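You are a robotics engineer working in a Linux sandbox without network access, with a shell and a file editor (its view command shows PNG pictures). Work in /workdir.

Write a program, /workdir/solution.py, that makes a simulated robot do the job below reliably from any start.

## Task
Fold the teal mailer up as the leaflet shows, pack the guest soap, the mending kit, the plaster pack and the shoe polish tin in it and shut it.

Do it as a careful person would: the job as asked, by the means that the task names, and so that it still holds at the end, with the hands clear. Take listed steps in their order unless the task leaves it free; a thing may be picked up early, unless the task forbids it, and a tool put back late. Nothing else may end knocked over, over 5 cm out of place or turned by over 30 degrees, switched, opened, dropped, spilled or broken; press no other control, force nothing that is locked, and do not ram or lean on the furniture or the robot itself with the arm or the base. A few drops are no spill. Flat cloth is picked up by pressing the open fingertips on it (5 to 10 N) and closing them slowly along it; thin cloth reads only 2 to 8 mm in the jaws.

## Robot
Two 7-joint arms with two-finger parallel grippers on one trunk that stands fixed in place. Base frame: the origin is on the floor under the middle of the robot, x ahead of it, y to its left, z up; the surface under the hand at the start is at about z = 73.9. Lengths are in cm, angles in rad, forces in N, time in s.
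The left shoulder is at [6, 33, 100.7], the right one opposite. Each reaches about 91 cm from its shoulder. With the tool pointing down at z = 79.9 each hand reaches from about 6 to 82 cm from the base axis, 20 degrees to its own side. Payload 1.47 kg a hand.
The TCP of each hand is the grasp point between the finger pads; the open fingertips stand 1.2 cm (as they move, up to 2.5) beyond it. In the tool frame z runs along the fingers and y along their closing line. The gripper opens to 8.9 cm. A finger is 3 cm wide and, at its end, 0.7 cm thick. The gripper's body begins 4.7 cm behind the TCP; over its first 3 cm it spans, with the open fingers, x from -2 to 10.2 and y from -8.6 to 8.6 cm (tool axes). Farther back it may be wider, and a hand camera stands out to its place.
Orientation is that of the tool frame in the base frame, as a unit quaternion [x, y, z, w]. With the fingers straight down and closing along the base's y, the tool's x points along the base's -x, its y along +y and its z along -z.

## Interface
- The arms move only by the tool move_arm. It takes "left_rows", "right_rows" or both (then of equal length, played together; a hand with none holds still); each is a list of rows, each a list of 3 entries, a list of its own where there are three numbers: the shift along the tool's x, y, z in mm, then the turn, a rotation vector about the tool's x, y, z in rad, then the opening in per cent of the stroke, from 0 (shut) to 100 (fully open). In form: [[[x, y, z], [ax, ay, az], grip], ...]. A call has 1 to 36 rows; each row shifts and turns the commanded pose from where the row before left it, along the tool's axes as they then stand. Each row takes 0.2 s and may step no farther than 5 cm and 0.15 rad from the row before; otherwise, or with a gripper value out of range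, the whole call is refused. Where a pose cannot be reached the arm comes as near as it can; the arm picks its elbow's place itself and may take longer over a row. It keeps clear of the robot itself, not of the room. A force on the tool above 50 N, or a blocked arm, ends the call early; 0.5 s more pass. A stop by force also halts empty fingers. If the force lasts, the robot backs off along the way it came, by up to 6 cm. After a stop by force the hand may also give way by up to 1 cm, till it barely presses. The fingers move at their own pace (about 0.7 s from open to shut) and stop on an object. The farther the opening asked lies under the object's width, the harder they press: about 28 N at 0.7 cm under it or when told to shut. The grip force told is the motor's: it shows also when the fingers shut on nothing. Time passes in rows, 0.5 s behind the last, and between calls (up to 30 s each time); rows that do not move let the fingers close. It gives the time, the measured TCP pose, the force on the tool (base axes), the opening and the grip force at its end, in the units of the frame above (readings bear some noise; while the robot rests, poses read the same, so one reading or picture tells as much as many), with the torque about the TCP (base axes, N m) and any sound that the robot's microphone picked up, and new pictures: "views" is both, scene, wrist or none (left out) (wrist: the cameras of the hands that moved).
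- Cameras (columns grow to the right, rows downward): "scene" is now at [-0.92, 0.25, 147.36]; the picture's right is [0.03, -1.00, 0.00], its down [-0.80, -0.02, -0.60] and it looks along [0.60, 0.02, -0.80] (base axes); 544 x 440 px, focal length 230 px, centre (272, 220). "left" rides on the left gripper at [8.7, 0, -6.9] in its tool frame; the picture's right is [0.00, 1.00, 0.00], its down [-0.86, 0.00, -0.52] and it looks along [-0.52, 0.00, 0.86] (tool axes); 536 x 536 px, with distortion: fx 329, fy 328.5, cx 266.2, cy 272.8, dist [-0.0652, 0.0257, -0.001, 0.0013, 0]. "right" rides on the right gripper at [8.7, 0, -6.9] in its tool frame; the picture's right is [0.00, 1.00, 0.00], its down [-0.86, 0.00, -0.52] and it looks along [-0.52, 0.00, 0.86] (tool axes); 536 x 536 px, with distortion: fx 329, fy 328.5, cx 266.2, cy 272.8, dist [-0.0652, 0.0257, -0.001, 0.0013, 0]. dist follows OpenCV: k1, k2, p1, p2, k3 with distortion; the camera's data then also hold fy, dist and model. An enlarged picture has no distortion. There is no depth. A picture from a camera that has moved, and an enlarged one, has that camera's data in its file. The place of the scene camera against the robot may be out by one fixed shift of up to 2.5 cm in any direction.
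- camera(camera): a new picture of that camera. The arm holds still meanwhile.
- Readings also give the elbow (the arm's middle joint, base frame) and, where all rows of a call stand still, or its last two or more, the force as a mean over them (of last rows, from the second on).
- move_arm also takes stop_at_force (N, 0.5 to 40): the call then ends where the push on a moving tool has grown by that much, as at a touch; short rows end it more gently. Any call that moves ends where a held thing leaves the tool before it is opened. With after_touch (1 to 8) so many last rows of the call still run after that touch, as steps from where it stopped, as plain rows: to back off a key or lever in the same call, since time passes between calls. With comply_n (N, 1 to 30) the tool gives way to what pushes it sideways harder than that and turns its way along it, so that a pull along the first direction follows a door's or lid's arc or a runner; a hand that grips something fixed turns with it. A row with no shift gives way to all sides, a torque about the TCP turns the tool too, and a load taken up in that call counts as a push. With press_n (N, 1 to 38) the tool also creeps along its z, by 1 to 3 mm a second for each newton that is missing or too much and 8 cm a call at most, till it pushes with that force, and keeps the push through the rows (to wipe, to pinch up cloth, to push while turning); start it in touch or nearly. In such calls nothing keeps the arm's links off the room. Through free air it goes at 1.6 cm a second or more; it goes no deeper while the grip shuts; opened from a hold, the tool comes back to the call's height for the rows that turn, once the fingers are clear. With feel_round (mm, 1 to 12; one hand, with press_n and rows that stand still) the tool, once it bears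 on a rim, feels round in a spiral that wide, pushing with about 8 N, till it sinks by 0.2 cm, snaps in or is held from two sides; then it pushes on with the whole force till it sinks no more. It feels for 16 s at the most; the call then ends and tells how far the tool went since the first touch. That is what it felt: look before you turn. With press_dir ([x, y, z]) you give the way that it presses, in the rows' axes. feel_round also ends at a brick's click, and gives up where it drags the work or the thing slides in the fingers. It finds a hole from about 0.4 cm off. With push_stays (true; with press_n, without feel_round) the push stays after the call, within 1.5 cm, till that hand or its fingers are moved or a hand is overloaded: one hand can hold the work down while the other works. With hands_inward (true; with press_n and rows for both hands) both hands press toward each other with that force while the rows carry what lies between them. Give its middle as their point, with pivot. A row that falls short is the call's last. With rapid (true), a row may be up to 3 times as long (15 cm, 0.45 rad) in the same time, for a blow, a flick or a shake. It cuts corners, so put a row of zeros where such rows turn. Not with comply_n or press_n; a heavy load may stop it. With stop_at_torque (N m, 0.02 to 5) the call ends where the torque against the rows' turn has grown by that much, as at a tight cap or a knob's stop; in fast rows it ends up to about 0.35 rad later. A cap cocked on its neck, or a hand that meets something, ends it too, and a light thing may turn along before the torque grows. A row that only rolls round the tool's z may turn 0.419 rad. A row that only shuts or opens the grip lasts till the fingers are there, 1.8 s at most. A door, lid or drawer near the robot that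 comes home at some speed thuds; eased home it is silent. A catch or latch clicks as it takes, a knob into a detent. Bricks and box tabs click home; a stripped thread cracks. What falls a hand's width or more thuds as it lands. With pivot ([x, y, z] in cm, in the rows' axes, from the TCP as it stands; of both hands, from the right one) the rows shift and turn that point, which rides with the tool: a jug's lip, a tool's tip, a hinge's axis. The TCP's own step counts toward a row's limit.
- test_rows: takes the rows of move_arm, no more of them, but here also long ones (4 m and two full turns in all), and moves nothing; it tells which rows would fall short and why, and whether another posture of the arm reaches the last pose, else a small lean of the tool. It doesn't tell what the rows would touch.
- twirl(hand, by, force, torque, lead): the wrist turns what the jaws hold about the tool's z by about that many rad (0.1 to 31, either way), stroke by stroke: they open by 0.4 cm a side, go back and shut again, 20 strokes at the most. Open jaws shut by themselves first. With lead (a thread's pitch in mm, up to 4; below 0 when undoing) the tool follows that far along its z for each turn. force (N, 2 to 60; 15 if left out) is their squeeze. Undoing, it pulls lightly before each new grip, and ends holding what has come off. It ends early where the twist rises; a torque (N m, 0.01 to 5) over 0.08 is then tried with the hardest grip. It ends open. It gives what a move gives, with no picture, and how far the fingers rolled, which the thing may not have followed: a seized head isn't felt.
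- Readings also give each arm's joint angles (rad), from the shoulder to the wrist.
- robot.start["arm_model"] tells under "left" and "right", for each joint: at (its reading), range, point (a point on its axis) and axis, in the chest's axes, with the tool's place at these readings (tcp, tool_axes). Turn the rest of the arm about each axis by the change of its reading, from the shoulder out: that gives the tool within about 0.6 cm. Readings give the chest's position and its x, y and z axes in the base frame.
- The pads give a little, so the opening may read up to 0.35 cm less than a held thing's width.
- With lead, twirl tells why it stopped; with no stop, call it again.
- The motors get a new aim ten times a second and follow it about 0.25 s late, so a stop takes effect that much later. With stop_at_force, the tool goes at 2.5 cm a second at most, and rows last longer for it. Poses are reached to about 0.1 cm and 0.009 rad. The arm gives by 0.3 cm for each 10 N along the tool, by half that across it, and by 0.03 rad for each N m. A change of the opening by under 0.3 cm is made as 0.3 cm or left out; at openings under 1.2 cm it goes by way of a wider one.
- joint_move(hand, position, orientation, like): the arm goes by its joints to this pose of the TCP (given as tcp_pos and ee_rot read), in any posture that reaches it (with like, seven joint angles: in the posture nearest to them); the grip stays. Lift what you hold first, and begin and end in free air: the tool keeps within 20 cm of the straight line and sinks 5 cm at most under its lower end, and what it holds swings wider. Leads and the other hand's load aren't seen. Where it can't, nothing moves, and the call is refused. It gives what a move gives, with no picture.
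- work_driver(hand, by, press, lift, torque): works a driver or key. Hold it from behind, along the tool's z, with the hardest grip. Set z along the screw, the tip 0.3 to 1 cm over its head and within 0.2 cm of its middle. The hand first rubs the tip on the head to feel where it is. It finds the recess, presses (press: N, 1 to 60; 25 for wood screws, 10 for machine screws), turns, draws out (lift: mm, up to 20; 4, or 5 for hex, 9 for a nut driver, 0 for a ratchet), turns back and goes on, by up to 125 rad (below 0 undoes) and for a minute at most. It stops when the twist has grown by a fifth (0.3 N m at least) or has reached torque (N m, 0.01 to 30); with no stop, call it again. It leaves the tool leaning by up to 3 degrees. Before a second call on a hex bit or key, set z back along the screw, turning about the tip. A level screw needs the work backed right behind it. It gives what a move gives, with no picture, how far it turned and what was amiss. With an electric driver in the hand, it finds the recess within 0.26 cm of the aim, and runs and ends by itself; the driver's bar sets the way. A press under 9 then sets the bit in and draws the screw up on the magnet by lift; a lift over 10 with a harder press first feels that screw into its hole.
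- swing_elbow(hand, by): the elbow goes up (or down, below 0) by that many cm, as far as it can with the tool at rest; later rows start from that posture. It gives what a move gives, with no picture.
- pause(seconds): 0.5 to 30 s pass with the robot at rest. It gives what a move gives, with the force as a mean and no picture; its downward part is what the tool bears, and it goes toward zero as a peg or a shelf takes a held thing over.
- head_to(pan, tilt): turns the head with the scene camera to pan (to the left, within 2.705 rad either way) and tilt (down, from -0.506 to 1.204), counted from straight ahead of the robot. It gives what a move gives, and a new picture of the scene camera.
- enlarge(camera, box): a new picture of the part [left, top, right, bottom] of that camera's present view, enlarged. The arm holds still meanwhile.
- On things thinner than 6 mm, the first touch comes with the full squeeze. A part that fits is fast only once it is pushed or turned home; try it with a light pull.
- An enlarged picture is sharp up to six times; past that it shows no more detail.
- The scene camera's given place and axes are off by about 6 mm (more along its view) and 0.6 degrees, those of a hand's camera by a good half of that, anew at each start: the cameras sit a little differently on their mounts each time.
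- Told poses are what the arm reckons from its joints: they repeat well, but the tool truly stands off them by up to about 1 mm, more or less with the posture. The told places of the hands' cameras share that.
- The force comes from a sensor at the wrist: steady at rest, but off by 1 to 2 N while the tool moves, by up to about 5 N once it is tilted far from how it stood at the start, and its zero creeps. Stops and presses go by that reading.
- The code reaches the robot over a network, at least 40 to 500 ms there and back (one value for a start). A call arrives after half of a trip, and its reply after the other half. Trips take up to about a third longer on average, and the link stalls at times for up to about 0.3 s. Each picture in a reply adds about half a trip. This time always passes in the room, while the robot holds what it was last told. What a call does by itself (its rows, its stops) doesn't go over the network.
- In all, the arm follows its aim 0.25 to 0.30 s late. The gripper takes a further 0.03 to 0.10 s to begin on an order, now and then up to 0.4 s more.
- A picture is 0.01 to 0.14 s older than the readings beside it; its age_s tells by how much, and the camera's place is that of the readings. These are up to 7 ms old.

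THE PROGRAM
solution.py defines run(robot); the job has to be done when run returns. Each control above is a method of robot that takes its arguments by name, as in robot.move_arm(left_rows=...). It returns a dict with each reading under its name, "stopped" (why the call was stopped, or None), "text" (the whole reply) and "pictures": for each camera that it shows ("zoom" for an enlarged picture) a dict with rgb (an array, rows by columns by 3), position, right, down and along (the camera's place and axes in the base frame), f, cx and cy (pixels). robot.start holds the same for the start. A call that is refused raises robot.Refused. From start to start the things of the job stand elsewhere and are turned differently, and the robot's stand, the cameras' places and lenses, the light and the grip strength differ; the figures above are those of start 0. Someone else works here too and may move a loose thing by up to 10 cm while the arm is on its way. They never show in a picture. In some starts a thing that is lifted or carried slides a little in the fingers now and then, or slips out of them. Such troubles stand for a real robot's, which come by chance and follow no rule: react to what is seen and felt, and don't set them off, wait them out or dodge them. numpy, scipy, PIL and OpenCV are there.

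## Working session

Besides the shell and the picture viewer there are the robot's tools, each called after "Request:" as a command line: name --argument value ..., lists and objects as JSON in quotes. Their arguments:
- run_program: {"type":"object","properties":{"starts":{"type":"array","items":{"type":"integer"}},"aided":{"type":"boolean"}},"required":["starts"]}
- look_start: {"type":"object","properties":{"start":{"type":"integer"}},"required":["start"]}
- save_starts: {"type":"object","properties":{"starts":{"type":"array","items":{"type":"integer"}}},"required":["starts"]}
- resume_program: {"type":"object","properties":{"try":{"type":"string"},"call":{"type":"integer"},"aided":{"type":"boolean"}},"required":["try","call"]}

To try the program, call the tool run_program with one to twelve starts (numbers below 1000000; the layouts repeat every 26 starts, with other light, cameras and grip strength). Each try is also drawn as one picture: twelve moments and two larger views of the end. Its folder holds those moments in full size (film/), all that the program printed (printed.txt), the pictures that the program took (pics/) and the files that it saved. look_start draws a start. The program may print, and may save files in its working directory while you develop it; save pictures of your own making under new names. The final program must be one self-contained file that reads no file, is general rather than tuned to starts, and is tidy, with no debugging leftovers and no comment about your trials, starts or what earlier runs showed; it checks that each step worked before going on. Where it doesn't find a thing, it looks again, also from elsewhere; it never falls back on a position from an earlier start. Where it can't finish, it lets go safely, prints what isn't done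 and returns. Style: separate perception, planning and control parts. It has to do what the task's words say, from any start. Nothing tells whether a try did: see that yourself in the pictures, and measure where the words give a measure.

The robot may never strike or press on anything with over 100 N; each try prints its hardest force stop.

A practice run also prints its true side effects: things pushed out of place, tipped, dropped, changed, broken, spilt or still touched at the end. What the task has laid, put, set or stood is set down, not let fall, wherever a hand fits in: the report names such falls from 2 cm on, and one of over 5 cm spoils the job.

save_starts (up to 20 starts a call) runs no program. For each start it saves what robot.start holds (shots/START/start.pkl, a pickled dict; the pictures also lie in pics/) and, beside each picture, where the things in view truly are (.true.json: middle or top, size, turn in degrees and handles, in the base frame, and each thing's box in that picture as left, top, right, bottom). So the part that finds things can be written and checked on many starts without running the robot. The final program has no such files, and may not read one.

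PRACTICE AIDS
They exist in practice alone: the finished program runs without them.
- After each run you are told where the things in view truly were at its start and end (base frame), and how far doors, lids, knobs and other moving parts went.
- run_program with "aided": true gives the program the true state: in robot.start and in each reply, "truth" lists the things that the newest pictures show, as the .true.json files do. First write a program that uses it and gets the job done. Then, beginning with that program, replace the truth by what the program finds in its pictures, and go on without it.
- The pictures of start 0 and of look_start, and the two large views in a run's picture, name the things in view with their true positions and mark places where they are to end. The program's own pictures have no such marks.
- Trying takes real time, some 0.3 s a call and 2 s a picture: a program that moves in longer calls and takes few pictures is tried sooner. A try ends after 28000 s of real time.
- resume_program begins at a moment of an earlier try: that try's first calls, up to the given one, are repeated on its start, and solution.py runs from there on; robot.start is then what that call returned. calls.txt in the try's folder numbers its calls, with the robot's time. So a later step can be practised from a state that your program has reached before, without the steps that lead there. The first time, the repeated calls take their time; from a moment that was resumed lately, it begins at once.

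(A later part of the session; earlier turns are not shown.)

Request:
run_program --starts '[27,42,28,22,23,50,25,30]' --aided true

```text
start 27: the program ran to its end; ended at 745 s after 320 calls; force stops 0; side effects: none; picture: runs/048_start27/film.png
truly, at the start (base frame, cm): teal mailer middle [59.8, 0.6, 73.9], turned -113.0 degrees; guest soap middle [62.6, 37.7, 74.7], turned -55.0 degrees; teal mailer inside top [60.2, 0.5, 74.1], turned -113.0 degrees; mending kit middle [82.1, 18.9, 74.6], turned 149.0 degrees; plaster pack middle [67.3, -32.3, 74.6], turned -25.0 degrees; shoe polish tin middle [51.6, -26.3, 74.6], turned 16.0 degrees; teal mailer left front ear middle [56.6, 14.5, 73.9], turned to -0.0 degrees (shut 90.0, open 0.0); teal mailer front wall middle [52.0, 3.9, 73.9], turned to 0.0 degrees (shut 90.0, open 0.0); teal mailer right inner wall middle [52.4, -17.3, 73.9], turned to 0.0 degrees (shut 90.0, open 0.0); teal mailer right wall top middle [53.6, -14.2, 73.9], turned to 0.0 degrees (shut 90.0, open 0.0); teal mailer right front ear middle [47.7, -6.9, 73.9], turned to -0.0 degrees (shut 90.0, open 0.0); teal mailer left outer wall middle [64.6, 12.3, 73.9], turned to -0.0 degrees (shut 90.0, open 0.0); teal mailer right outer wall middle [54.9, -11.1, 73.9], turned to -0.0 degrees (shut 90.0, open 0.0); teal mailer left wall top middle [65.9, 15.4, 73.9], turned to 0.0 degrees (shut 90.0, open 0.0); teal mailer left inner wall middle [67.2, 18.5, 73.9], turned to 0.0 degrees (shut 90.0, open 0.0); teal mailer right back ear middle [63.0, -13.3, 73.9], turned to 0.0 degrees (shut 90.0, open 0.0)
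truly, at the end (base frame, cm): teal mailer middle [51.8, 0.2, 73.9], turned -89.0 degrees; mending kit middle [49.8, 4.1, 74.9], turned 91.0 degrees; teal mailer left wall top middle [51.6, 9.4, 80.0], turned to 91.6 degrees (shut 90.0, open 0.0); teal mailer right wall top middle [52.0, -9.1, 80.0], turned to 92.8 degrees (shut 90.0, open 0.0); teal mailer left outer wall middle [51.6, 9.8, 77.0], turned to 89.6 degrees (shut 90.0, open 0.0); teal mailer right outer wall middle [52.0, -9.4, 77.0], turned to 89.6 degrees (shut 90.0, open 0.0); teal mailer left inner wall middle [51.6, 9.1, 77.0], turned to 87.7 degrees (shut 90.0, open 0.0); teal mailer left lid wing middle [51.7, 8.6, 77.6], turned to 91.4 degrees (shut 90.0, open 0.0); teal mailer right inner wall middle [52.0, -8.7, 77.0], turned to 86.5 degrees (shut 90.0, open 0.0); teal mailer right lid wing middle [52.1, -8.2, 77.5], turned to 91.3 degrees (shut 90.0, open 0.0)
truly, parts that move: teal mailer left front ear turns from 90 (shut) to 0 (open) degrees: -0 at the start, -26.4 to 172 on the way, 89.5 at the end; teal mailer front wall turns from 90 (shut) to 0 (open) degrees: 0 at the start, 0 to 146.7 on the way, 89.3 at the end; teal mailer right inner wall turns from 90 (shut) to 0 (open) degrees: 0 at the start, 0 to 109.6 on the way, 86.5 at the end; teal mailer right wall top turns from 90 (shut) to 0 (open) degrees: 0 at the start, 0 to 98.4 on the way, 92.8 at the end; teal mailer right front ear turns from 90 (shut) to 0 (open) degrees: -0 at the start, -26.4 to 172 on the way, 89.5 at the end; teal mailer left outer wall turns from 90 (shut) to 0 (open) degrees: -0 at the start, -0 to 90.4 on the way, 89.6 at the end; teal mailer right outer wall turns from 90 (shut) to 0 (open) degrees: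 -0 at the start, -0 to 90.4 on the way, 89.6 at the end; teal mailer left wall top turns from 90 (shut) to 0 (open) degrees: 0 at the start, 0 to 98.7 on the way, 91.6 at the end
finished

start 42: the program ran to its end; ended at 706 s after 321 calls; force stops 0; side effects: none; picture: runs/048_start42/film.png
truly, at the start (base frame, cm): teal mailer middle [59.4, 0.3, 74.1], turned -86.0 degrees; guest soap middle [55.0, 39.0, 74.8], turned 125.0 degrees; teal mailer inside top [59.8, 0.4, 74.2], turned -86.0 degrees; mending kit middle [74.9, 21.3, 74.8], turned 133.0 degrees; plaster pack middle [50.8, -31.6, 74.8], turned 171.0 degrees; shoe polish tin middle [76.2, -18.4, 74.8], turned 16.0 degrees; teal mailer right front ear middle [52.0, -11.9, 74.1], turned to -0.0 degrees (shut 90.0, open 0.0); teal mailer right inner wall middle [60.8, -19.0, 74.1], turned to 0.0 degrees (shut 90.0, open 0.0); teal mailer right wall top middle [60.6, -15.7, 74.1], turned to 0.0 degrees (shut 90.0, open 0.0); teal mailer right outer wall middle [60.3, -12.3, 74.1], turned to -0.0 degrees (shut 90.0, open 0.0); teal mailer front wall middle [51.0, -0.3, 74.1], turned to 0.0 degrees (shut 90.0, open 0.0); teal mailer right back ear middle [68.6, -10.6, 74.1], turned to 0.0 degrees (shut 90.0, open 0.0); teal mailer left front ear middle [50.3, 11.3, 74.1], turned to -0.0 degrees (shut 90.0, open 0.0); teal mailer left inner wall middle [58.0, 19.7, 74.1], turned to 0.0 degrees (shut 90.0, open 0.0); teal mailer left wall top middle [58.2, 16.3, 74.1], turned to 0.0 degrees (shut 90.0, open 0.0); teal mailer left outer wall middle [58.5, 13.0, 74.1], turned to -0.0 degrees (shut 90.0, open 0.0)
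truly, at the end (base frame, cm): teal mailer middle [52.0, 0.1, 74.1], turned -89.0 degrees; mending kit middle [49.9, 3.8, 75.1], turned 91.0 degrees; teal mailer left wall top middle [51.8, 9.3, 80.2], turned to 90.5 degrees (shut 90.0, open 0.0); teal mailer right wall top middle [52.2, -9.2, 80.2], turned to 92.8 degrees (shut 90.0, open 0.0); teal mailer left outer wall middle [51.8, 9.7, 77.2], turned to 89.5 degrees (shut 90.0, open 0.0); teal mailer right outer wall middle [52.2, -9.5, 77.2], turned to 89.6 degrees (shut 90.0, open 0.0); teal mailer left inner wall middle [51.8, 9.0, 77.2], turned to 88.9 degrees (shut 90.0, open 0.0); teal mailer left lid wing middle [51.9, 8.5, 77.7], turned to 91.0 degrees (shut 90.0, open 0.0); teal mailer right inner wall middle [52.2, -8.8, 77.2], turned to 86.5 degrees (shut 90.0, open 0.0); teal mailer right lid wing middle [52.3, -8.3, 77.7], turned to 91.0 degrees (shut 90.0, open 0.0)
truly, parts that move: teal mailer right front ear turns from 90 (shut) to 0 (open) degrees: -0 at the start, -26 to 172 on the way, 89.5 at the end; teal mailer right inner wall turns from 90 (shut) to 0 (open) degrees: 0 at the start, 0 to 107.7 on the way, 86.5 at the end; teal mailer right wall top turns from 90 (shut) to 0 (open) degrees: 0 at the start, 0 to 98.5 on the way, 92.8 at the end; teal mailer right outer wall turns from 90 (shut) to 0 (open) degrees: -0 at the start, -0 to 90.4 on the way, 89.6 at the end; teal mailer front wall turns from 90 (shut) to 0 (open) degrees: 0 at the start, 0 to 146.6 on the way, 89.3 at the end; teal mailer right back ear turns from 90 (shut) to 0 (open) degrees: 0 at the start, -1 to 161.7 on the way, 89.5 at the end; teal mailer left front ear turns from 90 (shut) to 0 (open) degrees: -0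 at the start, -26 to 171.7 on the way, 89.5 at the end; teal mailer left inner wall turns from 90 (shut) to 0 (open) degrees: 0 at the start, 0 to 109 on the way, 88.9 at the end
finished

start 28: the program ran to its end; ended at 746 s after 346 calls; force stops 0; side effects: none; picture: runs/048_start28/film.png
truly, at the start (base frame, cm): teal mailer middle [66.5, -2.9, 74.3], turned 99.0 degrees; guest soap middle [72.9, 18.5, 75.0], turned 80.0 degrees; teal mailer inside top [66.1, -3.0, 74.4], turned 99.0 degrees; mending kit middle [72.7, 34.7, 75.0], turned -115.0 degrees; plaster pack middle [64.3, -33.1, 75.0], turned -171.0 degrees; shoe polish tin middle [60.4, -40.6, 75.0], turned -49.0 degrees; teal mailer left lid wing middle [51.6, -16.0, 74.3], turned to 0.0 degrees (shut 90.0, open 0.0); teal mailer left back ear middle [60.1, -15.7, 74.3], turned to 0.0 degrees (shut 90.0, open 0.0); teal mailer left inner wall middle [69.5, -22.0, 74.3], turned to 0.0 degrees (shut 90.0, open 0.0); teal mailer left wall top middle [68.9, -18.8, 74.3], turned to 0.0 degrees (shut 90.0, open 0.0); teal mailer left outer wall middle [68.4, -15.4, 74.3], turned to -0.0 degrees (shut 90.0, open 0.0); teal mailer lid middle [49.9, -5.5, 74.3], turned to -0.0 degrees (shut 90.0, open 0.0); teal mailer right lid wing middle [48.3, 5.1, 74.3], turned to 0.0 degrees (shut 90.0, open 0.0); teal mailer back wall middle [58.1, -4.2, 74.3], turned to -0.0 degrees (shut 90.0, open 0.0); teal mailer tuck flap middle [42.1, -6.7, 74.3], turned to -0.0 degrees (shut 90.0, open 0.0); teal mailer right back ear middle [56.5, 7.3, 74.3], turned to 0.0 degrees (shut 90.0, open 0.0)
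truly, at the end (base frame, cm): teal mailer middle [54.2, -0.4, 74.3], turned -92.0 degrees; mending kit middle [52.8, 3.6, 75.3], turned 88.0 degrees; teal mailer right wall top middle [53.8, -9.7, 80.4], turned to 92.8 degrees (shut 90.0, open 0.0); teal mailer left wall top middle [54.5, 8.9, 80.4], turned to 85.6 degrees (shut 90.0, open 0.0); teal mailer right outer wall middle [53.8, -10.0, 77.4], turned to 89.6 degrees (shut 90.0, open 0.0); teal mailer right inner wall middle [53.9, -9.3, 77.4], turned to 86.5 degrees (shut 90.0, open 0.0); teal mailer right lid wing middle [54.0, -8.8, 77.9], turned to 91.5 degrees (shut 90.0, open 0.0); teal mailer left outer wall middle [54.5, 9.2, 77.4], turned to 89.6 degrees (shut 90.0, open 0.0); teal mailer left inner wall middle [54.5, 8.5, 77.5], turned to 93.7 degrees (shut 90.0, open 0.0); teal mailer left lid wing middle [54.6, 8.0, 77.9], turned to 91.0 degrees (shut 90.0, open 0.0)
truly, parts that move: teal mailer left lid wing turns from 90 (shut) to 0 (open) degrees: 0 at the start, -1.8 to 172 on the way, 91 at the end; teal mailer left back ear turns from 90 (shut) to 0 (open) degrees: 0 at the start, -1 to 163.9 on the way, 89.5 at the end; teal mailer left inner wall turns from 90 (shut) to 0 (open) degrees: 0 at the start, 0 to 109 on the way, 93.7 at the end; teal mailer left wall top turns from 90 (shut) to 0 (open) degrees: 0 at the start, 0 to 94.3 on the way, 85.6 at the end; teal mailer left outer wall turns from 90 (shut) to 0 (open) degrees: -0 at the start, -0.2 to 90.4 on the way, 89.6 at the end; teal mailer lid turns from 90 (shut) to 0 (open) degrees: -0 at the start, -28.8 to 91.4 on the way, 91.4 at the end; teal mailer right lid wing turns from 90 (shut) to 0 (open) degrees: 0 at the start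, -5.6 to 172 on the way, 91.5 at the end; teal mailer back wall turns from 90 (shut) to 0 (open) degrees: -0 at the start, -0.2 to 91.3 on the way, 91.1 at the end
finished

start 22: the program ran to its end; ended at 747 s after 330 calls; force stops 0; side effects: none; picture: runs/048_start22/film.png
truly, at the start (base frame, cm): teal mailer middle [51.4, 0.5, 74.2], turned 15.0 degrees; guest soap middle [59.0, 29.3, 74.9], turned 0.0 degrees; teal mailer inside top [51.3, 0.8, 74.3], turned 15.0 degrees; mending kit middle [45.4, 37.2, 74.9], turned -91.0 degrees; plaster pack middle [53.0, -29.5, 74.9], turned -152.0 degrees; shoe polish tin middle [43.6, -42.5, 74.9], turned -144.0 degrees; teal mailer lid middle [47.2, 16.7, 74.2], turned to -0.0 degrees (shut 90.0, open 0.0); teal mailer tuck flap middle [45.2, 24.3, 74.2], turned to -0.0 degrees (shut 90.0, open 0.0); teal mailer left lid wing middle [36.9, 14.0, 74.2], turned to 0.0 degrees (shut 90.0, open 0.0); teal mailer back wall middle [49.3, 8.7, 74.2], turned to -0.0 degrees (shut 90.0, open 0.0); teal mailer left front ear middle [42.3, -10.5, 74.2], turned to -0.0 degrees (shut 90.0, open 0.0); teal mailer left back ear middle [38.1, 5.6, 74.2], turned to 0.0 degrees (shut 90.0, open 0.0); teal mailer right lid wing middle [57.6, 19.4, 74.2], turned to 0.0 degrees (shut 90.0, open 0.0); teal mailer front wall middle [53.5, -7.7, 74.2], turned to 0.0 degrees (shut 90.0, open 0.0); teal mailer left outer wall middle [39.2, -2.7, 74.2], turned to -0.0 degrees (shut 90.0, open 0.0); teal mailer left wall top middle [35.9, -3.6, 74.2], turned to -0.0 degrees (shut 90.0, open 0.0)
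truly, at the end (base frame, cm): mending kit middle [47.5, 4.6, 75.2], turned 91.0 degrees; teal mailer left wall top middle [48.7, 9.8, 80.3], turned to 92.0 degrees (shut 90.0, open 0.0); teal mailer right wall top middle [49.0, -8.8, 80.3], turned to 92.8 degrees (shut 90.0, open 0.0); teal mailer left outer wall middle [48.7, 10.1, 77.3], turned to 89.6 degrees (shut 90.0, open 0.0); teal mailer left inner wall middle [48.7, 9.4, 77.3], turned to 87.4 degrees (shut 90.0, open 0.0); teal mailer left lid wing middle [48.8, 8.9, 77.8], turned to 91.3 degrees (shut 90.0, open 0.0); teal mailer right outer wall middle [49.0, -9.1, 77.3], turned to 89.6 degrees (shut 90.0, open 0.0); teal mailer right inner wall middle [49.0, -8.4, 77.3], turned to 86.5 degrees (shut 90.0, open 0.0); teal mailer right lid wing middle [49.1, -7.9, 77.8], turned to 91.2 degrees (shut 90.0, open 0.0)
truly, parts that move: teal mailer lid turns from 90 (shut) to 0 (open) degrees: -0 at the start, -25.3 to 91.5 on the way, 91.5 at the end; teal mailer tuck flap turns from 90 (shut) to 0 (open) degrees: -0 at the start, -0.8 to 116.8 on the way, 88.1 at the end; teal mailer left lid wing turns from 90 (shut) to 0 (open) degrees: 0 at the start, -1.5 to 172 on the way, 91.3 at the end; teal mailer back wall turns from 90 (shut) to 0 (open) degrees: -0 at the start, -0.4 to 91.3 on the way, 91 at the end; teal mailer left front ear turns from 90 (shut) to 0 (open) degrees: -0 at the start, -32.9 to 172 on the way, 89.5 at the end; teal mailer left back ear turns from 90 (shut) to 0 (open) degrees: 0 at the start, -1 to 163.8 on the way, 89.5 at the end; teal mailer right lid wing turns from 90 (shut) to 0 (open) degrees: 0 at the start, -5.8 to 172 on the way, 91.2 at the end; teal mailer front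 wall turns from 90 (shut) to 0 (open) degrees: 0 at the start, -0.1 to 149 on the way, 89.3 at the end
finished

start 23: the program ran to its end; ended at 801 s after 361 calls; force stops 1, the hardest at 73 N; side effects: none; picture: runs/048_start23/film.png
truly, at the start (base frame, cm): teal mailer middle [54.7, -4.7, 73.8], turned -101.0 degrees; guest soap middle [51.5, 32.2, 74.5], turned -75.0 degrees; teal mailer inside top [55.1, -4.8, 73.9], turned -101.0 degrees; mending kit middle [65.2, 21.2, 74.5], turned -85.0 degrees; plaster pack middle [66.2, -27.6, 74.5], turned -46.0 degrees; shoe polish tin middle [51.0, -34.5, 74.5], turned 109.0 degrees; teal mailer left front ear middle [48.7, 8.2, 73.8], turned to -0.0 degrees (shut 90.0, open 0.0); teal mailer left wall top middle [57.7, 11.0, 73.8], turned to 0.0 degrees (shut 90.0, open 0.0); teal mailer left inner wall middle [58.3, 14.3, 73.8], turned to 0.0 degrees (shut 90.0, open 0.0); teal mailer left outer wall middle [57.1, 7.7, 73.8], turned to -0.0 degrees (shut 90.0, open 0.0); teal mailer front wall middle [46.4, -3.2, 73.8], turned to 0.0 degrees (shut 90.0, open 0.0); teal mailer right front ear middle [44.4, -14.6, 73.8], turned to -0.0 degrees (shut 90.0, open 0.0); teal mailer right wall top middle [51.7, -20.5, 73.8], turned to 0.0 degrees (shut 90.0, open 0.0); teal mailer right outer wall middle [52.3, -17.2, 73.8], turned to -0.0 degrees (shut 90.0, open 0.0); teal mailer right inner wall middle [51.1, -23.8, 73.8], turned to 0.0 degrees (shut 90.0, open 0.0); teal mailer left back ear middle [65.0, 5.1, 73.8], turned to 0.0 degrees (shut 90.0, open 0.0)
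truly, at the end (base frame, cm): teal mailer middle [52.5, 0.0, 73.8], turned -92.0 degrees; mending kit middle [51.1, 4.1, 74.8], turned -93.0 degrees; teal mailer left wall top middle [52.8, 9.3, 79.9], turned to 92.2 degrees (shut 90.0, open 0.0); teal mailer right wall top middle [52.1, -9.3, 79.9], turned to 91.3 degrees (shut 90.0, open 0.0); teal mailer left outer wall middle [52.8, 9.6, 76.8], turned to 89.6 degrees (shut 90.0, open 0.0); teal mailer right outer wall middle [52.1, -9.6, 76.8], turned to 89.6 degrees (shut 90.0, open 0.0); teal mailer left inner wall middle [52.8, 8.9, 76.8], turned to 87.1 degrees (shut 90.0, open 0.0); teal mailer right inner wall middle [52.1, -8.9, 76.9], turned to 88.1 degrees (shut 90.0, open 0.0); teal mailer left lid wing middle [52.9, 8.4, 77.4], turned to 91.3 degrees (shut 90.0, open 0.0); teal mailer right lid wing middle [52.3, -8.4, 77.4], turned to 91.0 degrees (shut 90.0, open 0.0)
truly, parts that move: teal mailer left front ear turns from 90 (shut) to 0 (open) degrees: -0 at the start, -27.6 to 172 on the way, 89.5 at the end; teal mailer left wall top turns from 90 (shut) to 0 (open) degrees: 0 at the start, -0.1 to 98.3 on the way, 92.2 at the end; teal mailer left inner wall turns from 90 (shut) to 0 (open) degrees: 0 at the start, 0 to 108.6 on the way, 87.1 at the end; teal mailer left outer wall turns from 90 (shut) to 0 (open) degrees: -0 at the start, -0 to 90.4 on the way, 89.6 at the end; teal mailer front wall turns from 90 (shut) to 0 (open) degrees: 0 at the start, -0.2 to 147.1 on the way, 89.3 at the end; teal mailer right front ear turns from 90 (shut) to 0 (open) degrees: -0 at the start, -27.6 to 172 on the way, 89.5 at the end; teal mailer right wall top turns from 90 (shut) to 0 (open) degrees: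 0 at the start, 0 to 98.2 on the way, 91.3 at the end; teal mailer right outer wall turns from 90 (shut) to 0 (open) degrees: -0 at the start, -0 to 90.5 on the way, 89.6 at the end
Setback: stopped in row 3 (right hand): the force on the tool passed its limit at 73 N (the readings are from after the stop); the commanded pose is now the measured one
finished

start 50: the program ran to its end; ended at 764 s after 322 calls; force stops 0; side effects: none; picture: runs/048_start50/film.png
truly, at the start (base frame, cm): teal mailer middle [62.5, 4.5, 73.4], turned 74.0 degrees; guest soap middle [60.7, 40.1, 74.1], turned -38.0 degrees; teal mailer inside top [62.1, 4.6, 73.5], turned 74.0 degrees; mending kit middle [50.5, 27.3, 74.1], turned -7.0 degrees; plaster pack middle [59.2, -36.3, 74.1], turned 29.0 degrees; shoe polish tin middle [69.4, -35.5, 74.1], turned 156.0 degrees; teal mailer right lid wing middle [49.2, 19.3, 73.4], turned to 0.0 degrees (shut 90.0, open 0.0); teal mailer left inner wall middle [57.3, -14.2, 73.4], turned to 0.0 degrees (shut 90.0, open 0.0); teal mailer right back ear middle [57.6, 17.9, 73.4], turned to 0.0 degrees (shut 90.0, open 0.0); teal mailer left wall top middle [58.2, -11.0, 73.4], turned to 0.0 degrees (shut 90.0, open 0.0); teal mailer lid middle [46.4, 8.9, 73.4], turned to -0.0 degrees (shut 90.0, open 0.0); teal mailer tuck flap middle [38.7, 11.1, 73.4], turned to -0.0 degrees (shut 90.0, open 0.0); teal mailer left outer wall middle [59.1, -7.7, 73.4], turned to -0.0 degrees (shut 90.0, open 0.0); teal mailer back wall middle [54.3, 6.7, 73.4], turned to -0.0 degrees (shut 90.0, open 0.0); teal mailer left front ear middle [67.4, -8.9, 73.4], turned to -0.0 degrees (shut 90.0, open 0.0); teal mailer right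 outer wall middle [65.9, 16.7, 73.4], turned to -0.0 degrees (shut 90.0, open 0.0)
truly, at the end (base frame, cm): mending kit middle [48.6, 4.3, 74.4], turned -88.0 degrees; teal mailer left wall top middle [50.0, 9.7, 79.5], turned to 92.3 degrees (shut 90.0, open 0.0); teal mailer right wall top middle [50.9, -8.9, 79.5], turned to 92.8 degrees (shut 90.0, open 0.0); teal mailer left outer wall middle [50.0, 10.0, 76.5], turned to 89.6 degrees (shut 90.0, open 0.0); teal mailer left inner wall middle [50.1, 9.3, 76.5], turned to 87.0 degrees (shut 90.0, open 0.0); teal mailer right outer wall middle [50.9, -9.2, 76.5], turned to 89.6 degrees (shut 90.0, open 0.0); teal mailer left lid wing middle [50.2, 8.8, 77.0], turned to 91.4 degrees (shut 90.0, open 0.0); teal mailer right inner wall middle [50.8, -8.5, 76.5], turned to 86.5 degrees (shut 90.0, open 0.0); teal mailer right lid wing middle [50.9, -8.0, 77.0], turned to 91.3 degrees (shut 90.0, open 0.0)
truly, parts that move: teal mailer right lid wing turns from 90 (shut) to 0 (open) degrees: 0 at the start, -5 to 172 on the way, 91.3 at the end; teal mailer left inner wall turns from 90 (shut) to 0 (open) degrees: 0 at the start, 0 to 100.1 on the way, 87 at the end; teal mailer right back ear turns from 90 (shut) to 0 (open) degrees: 0 at the start, -1.1 to 162.8 on the way, 89.5 at the end; teal mailer left wall top turns from 90 (shut) to 0 (open) degrees: 0 at the start, 0 to 98.7 on the way, 92.3 at the end; teal mailer lid turns from 90 (shut) to 0 (open) degrees: -0 at the start, -26 to 91.5 on the way, 91.5 at the end; teal mailer tuck flap turns from 90 (shut) to 0 (open) degrees: -0 at the start, -0.1 to 113.2 on the way, 88.1 at the end; teal mailer left outer wall turns from 90 (shut) to 0 (open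) degrees: -0 at the start, -0 to 90.4 on the way, 89.6 at the end; teal mailer back wall turns from 90 (shut) to 0 (open) degrees: -0 at the start, -0.4 to 91.3 on the way, 91 at the end
finished

start 25: the program ran to its end; ended at 96 s after 54 calls; force stops 0; side effects: none; picture: runs/048_start25/film.png
truly, at the start (base frame, cm): teal mailer middle [45.7, 0.7, 74.6], turned -73.0 degrees; guest soap middle [59.7, 34.0, 75.3], turned -8.0 degrees; teal mailer inside top [46.1, 0.9, 74.7], turned -73.0 degrees; mending kit middle [41.3, 35.1, 75.3], turned 144.0 degrees; plaster pack middle [60.8, -45.4, 75.3], turned 101.0 degrees; shoe polish tin middle [63.7, -15.8, 75.3], turned -57.0 degrees; teal mailer right front ear middle [41.2, -12.8, 74.6], turned to -0.0 degrees (shut 90.0, open 0.0); teal mailer right wall top middle [50.5, -14.6, 74.6], turned to 0.0 degrees (shut 90.0, open 0.0); teal mailer right outer wall middle [49.5, -11.3, 74.6], turned to -0.0 degrees (shut 90.0, open 0.0); teal mailer right inner wall middle [51.5, -17.8, 74.6], turned to 0.0 degrees (shut 90.0, open 0.0); teal mailer front wall middle [37.7, -1.8, 74.6], turned to 0.0 degrees (shut 90.0, open 0.0); teal mailer right back ear middle [57.1, -7.9, 74.6], turned to 0.0 degrees (shut 90.0, open 0.0); teal mailer left inner wall middle [40.0, 19.2, 74.6], turned to 0.0 degrees (shut 90.0, open 0.0); teal mailer left wall top middle [41.0, 16.1, 74.6], turned to 0.0 degrees (shut 90.0, open 0.0); teal mailer left outer wall middle [42.0, 12.8, 74.6], turned to -0.0 degrees (shut 90.0, open 0.0); teal mailer left back ear middle [50.2, 14.3, 74.6], turned to 0.0 degrees (shut 90.0, open 0.0)
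truly, at the end (base frame, cm): teal mailer middle [41.7, 0.2, 74.6], turned -87.0 degrees; guest soap middle [59.7, 34.0, 75.3], turned -8.0 degrees; teal mailer inside top [42.1, 0.2, 74.7], turned -87.0 degrees; mending kit middle [41.3, 35.1, 75.3], turned 144.0 degrees; plaster pack middle [60.8, -45.4, 75.3], turned 101.0 degrees; shoe polish tin middle [66.6, -26.0, 75.3], turned -57.0 degrees; teal mailer right inner wall middle [42.8, -19.1, 74.6], turned to 0.0 degrees (shut 90.0, open 0.0); teal mailer left inner wall middle [40.6, 19.5, 74.6], turned to 0.0 degrees (shut 90.0, open 0.0); teal mailer right wall top middle [42.6, -15.8, 74.6], turned to 0.0 degrees (shut 90.0, open 0.0); teal mailer left wall top middle [40.8, 16.2, 74.6], turned to 0.0 degrees (shut 90.0, open 0.0); teal mailer left back ear middle [49.4, 12.3, 74.6], turned to 0.0 degrees (shut 90.0, open 0.0); teal mailer right outer wall middle [42.4, -12.4, 74.6], turned to -0.0 degrees (shut 90.0, open 0.0); teal mailer left outer wall middle [41.0, 12.8, 74.6], turned to 0.0 degrees (shut 90.0, open 0.0); teal mailer right back ear middle [50.7, -10.9, 74.6], turned to 0.0 degrees (shut 90.0, open 0.0); teal mailer left lid wing middle [57.9, 11.8, 74.6], turned to 0.0 degrees (shut 90.0, open 0.0); teal mailer right lid wing middle [59.1, -9.5, 74.6], turned to 0.0 degrees (shut 90.0, open 0.0)
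truly, parts that move: teal mailer right front ear turns from 90 (shut) to 0 (open) degrees: -0 at the start, -0 to 0.1 on the way, 0.1 at the end; teal mailer right wall top turns from 90 (shut) to 0 (open) degrees: 0 at the start, 0 to 0 on the way, 0 at the end; teal mailer right outer wall turns from 90 (shut) to 0 (open) degrees: -0 at the start, -0 to -0 on the way, -0 at the end; teal mailer right inner wall turns from 90 (shut) to 0 (open) degrees: 0 at the start, 0 to 0 on the way, 0 at the end; teal mailer front wall turns from 90 (shut) to 0 (open) degrees: 0 at the start, 0 to 0 on the way, -0 at the end; teal mailer right back ear turns from 90 (shut) to 0 (open) degrees: 0 at the start, 0 to 0 on the way, 0 at the end; teal mailer left inner wall turns from 90 (shut) to 0 (open) degrees: 0 at the start, 0 to 0 on the way, 0 at the end; teal mailer left wall top turns from 90 (shut) to 0 (open) degrees: 0 at the start, 0 to 0 on the way, 0 at the end
Setback: the blank is out of the hands' reach
Setback: the blank is out of the hands' reach
Setback: the blank is out of the hands' reach
Setback: the blank is out of the hands' reach
Setback: the blank is out of the hands' reach
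GAVE UP 1 laying the blank ready

start 30: the program ran to its end; ended at 918 s after 366 calls; force stops 0; side effects: none; picture: runs/048_start30/film.png
truly, at the start (base frame, cm): teal mailer middle [59.0, 8.0, 74.4], turned 140.0 degrees; guest soap middle [52.5, 38.3, 75.2], turned -28.0 degrees; teal mailer inside top [58.7, 7.7, 74.6], turned 140.0 degrees; mending kit middle [75.1, 42.7, 75.1], turned -140.0 degrees; plaster pack middle [65.7, -15.0, 75.1], turned 115.0 degrees; shoe polish tin middle [57.9, -20.7, 75.1], turned 37.0 degrees; teal mailer tuck flap middle [43.0, -10.8, 74.4], turned to -0.0 degrees (shut 90.0, open 0.0); teal mailer lid middle [48.1, -4.7, 74.4], turned to -0.0 degrees (shut 90.0, open 0.0); teal mailer left lid wing middle [56.3, -11.7, 74.4], turned to 0.0 degrees (shut 90.0, open 0.0); teal mailer right lid wing middle [40.0, 2.2, 74.4], turned to 0.0 degrees (shut 90.0, open 0.0); teal mailer back wall middle [53.5, 1.6, 74.4], turned to -0.0 degrees (shut 90.0, open 0.0); teal mailer right inner wall middle [44.2, 20.6, 74.4], turned to 0.0 degrees (shut 90.0, open 0.0); teal mailer right wall top middle [46.7, 18.4, 74.4], turned to 0.0 degrees (shut 90.0, open 0.0); teal mailer left back ear middle [62.5, -5.8, 74.4], turned to 0.0 degrees (shut 90.0, open 0.0); teal mailer right front ear middle [55.5, 21.9, 74.4], turned to -0.0 degrees (shut 90.0, open 0.0); teal mailer right outer wall middle [49.3, 16.2, 74.4], turned to -0.0 degrees (shut 90.0, open 0.0)
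truly, at the end (base frame, cm): teal mailer middle [51.3, -0.3, 74.4], turned -92.0 degrees; mending kit middle [50.1, 3.5, 75.4], turned -93.0 degrees; teal mailer right wall top middle [51.0, -9.5, 80.5], turned to 92.0 degrees (shut 90.0, open 0.0); teal mailer left wall top middle [51.7, 9.0, 80.5], turned to 91.8 degrees (shut 90.0, open 0.0); teal mailer right outer wall middle [50.9, -9.9, 77.5], turned to 89.6 degrees (shut 90.0, open 0.0); teal mailer left outer wall middle [51.8, 9.3, 77.5], turned to 89.6 degrees (shut 90.0, open 0.0); teal mailer right inner wall middle [51.0, -9.1, 77.5], turned to 87.4 degrees (shut 90.0, open 0.0); teal mailer right lid wing middle [51.1, -8.6, 78.1], turned to 91.8 degrees (shut 90.0, open 0.0); teal mailer left inner wall middle [51.7, 8.6, 77.5], turned to 87.5 degrees (shut 90.0, open 0.0); teal mailer left lid wing middle [51.8, 8.1, 78.1], turned to 91.7 degrees (shut 90.0, open 0.0)
truly, parts that move: teal mailer tuck flap turns from 90 (shut) to 0 (open) degrees: -0 at the start, -0 to 114.1 on the way, 88.1 at the end; teal mailer lid turns from 90 (shut) to 0 (open) degrees: -0 at the start, -26.2 to 91.4 on the way, 91.4 at the end; teal mailer left lid wing turns from 90 (shut) to 0 (open) degrees: 0 at the start, -1.8 to 172 on the way, 91.7 at the end; teal mailer right lid wing turns from 90 (shut) to 0 (open) degrees: 0 at the start, -6.1 to 172 on the way, 91.8 at the end; teal mailer back wall turns from 90 (shut) to 0 (open) degrees: -0 at the start, -0.3 to 91.3 on the way, 91.1 at the end; teal mailer right inner wall turns from 90 (shut) to 0 (open) degrees: 0 at the start, 0 to 107.7 on the way, 87.4 at the end; teal mailer right wall top turns from 90 (shut) to 0 (open) degrees: 0 at the start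, 0 to 98.2 on the way, 92 at the end; teal mailer left back ear turns from 90 (shut) to 0 (open) degrees: 0 at the start, -1 to 163.8 on the way, 89.5 at the end
Setback: stopped in row 6 (right hand): the held thing left the tool; the commanded pose is now the measured one
finished
```

```bash
cd /workdir && wc -l src/*.py
```

```text
  338 src/10_geometry.py
  209 src/20_perception.py
  167 src/25_table.py
  243 src/30_planning.py
  164 src/35_folding.py
  174 src/40_control.py
  615 src/50_job.py
   24 src/60_run.py
 1934 total
```

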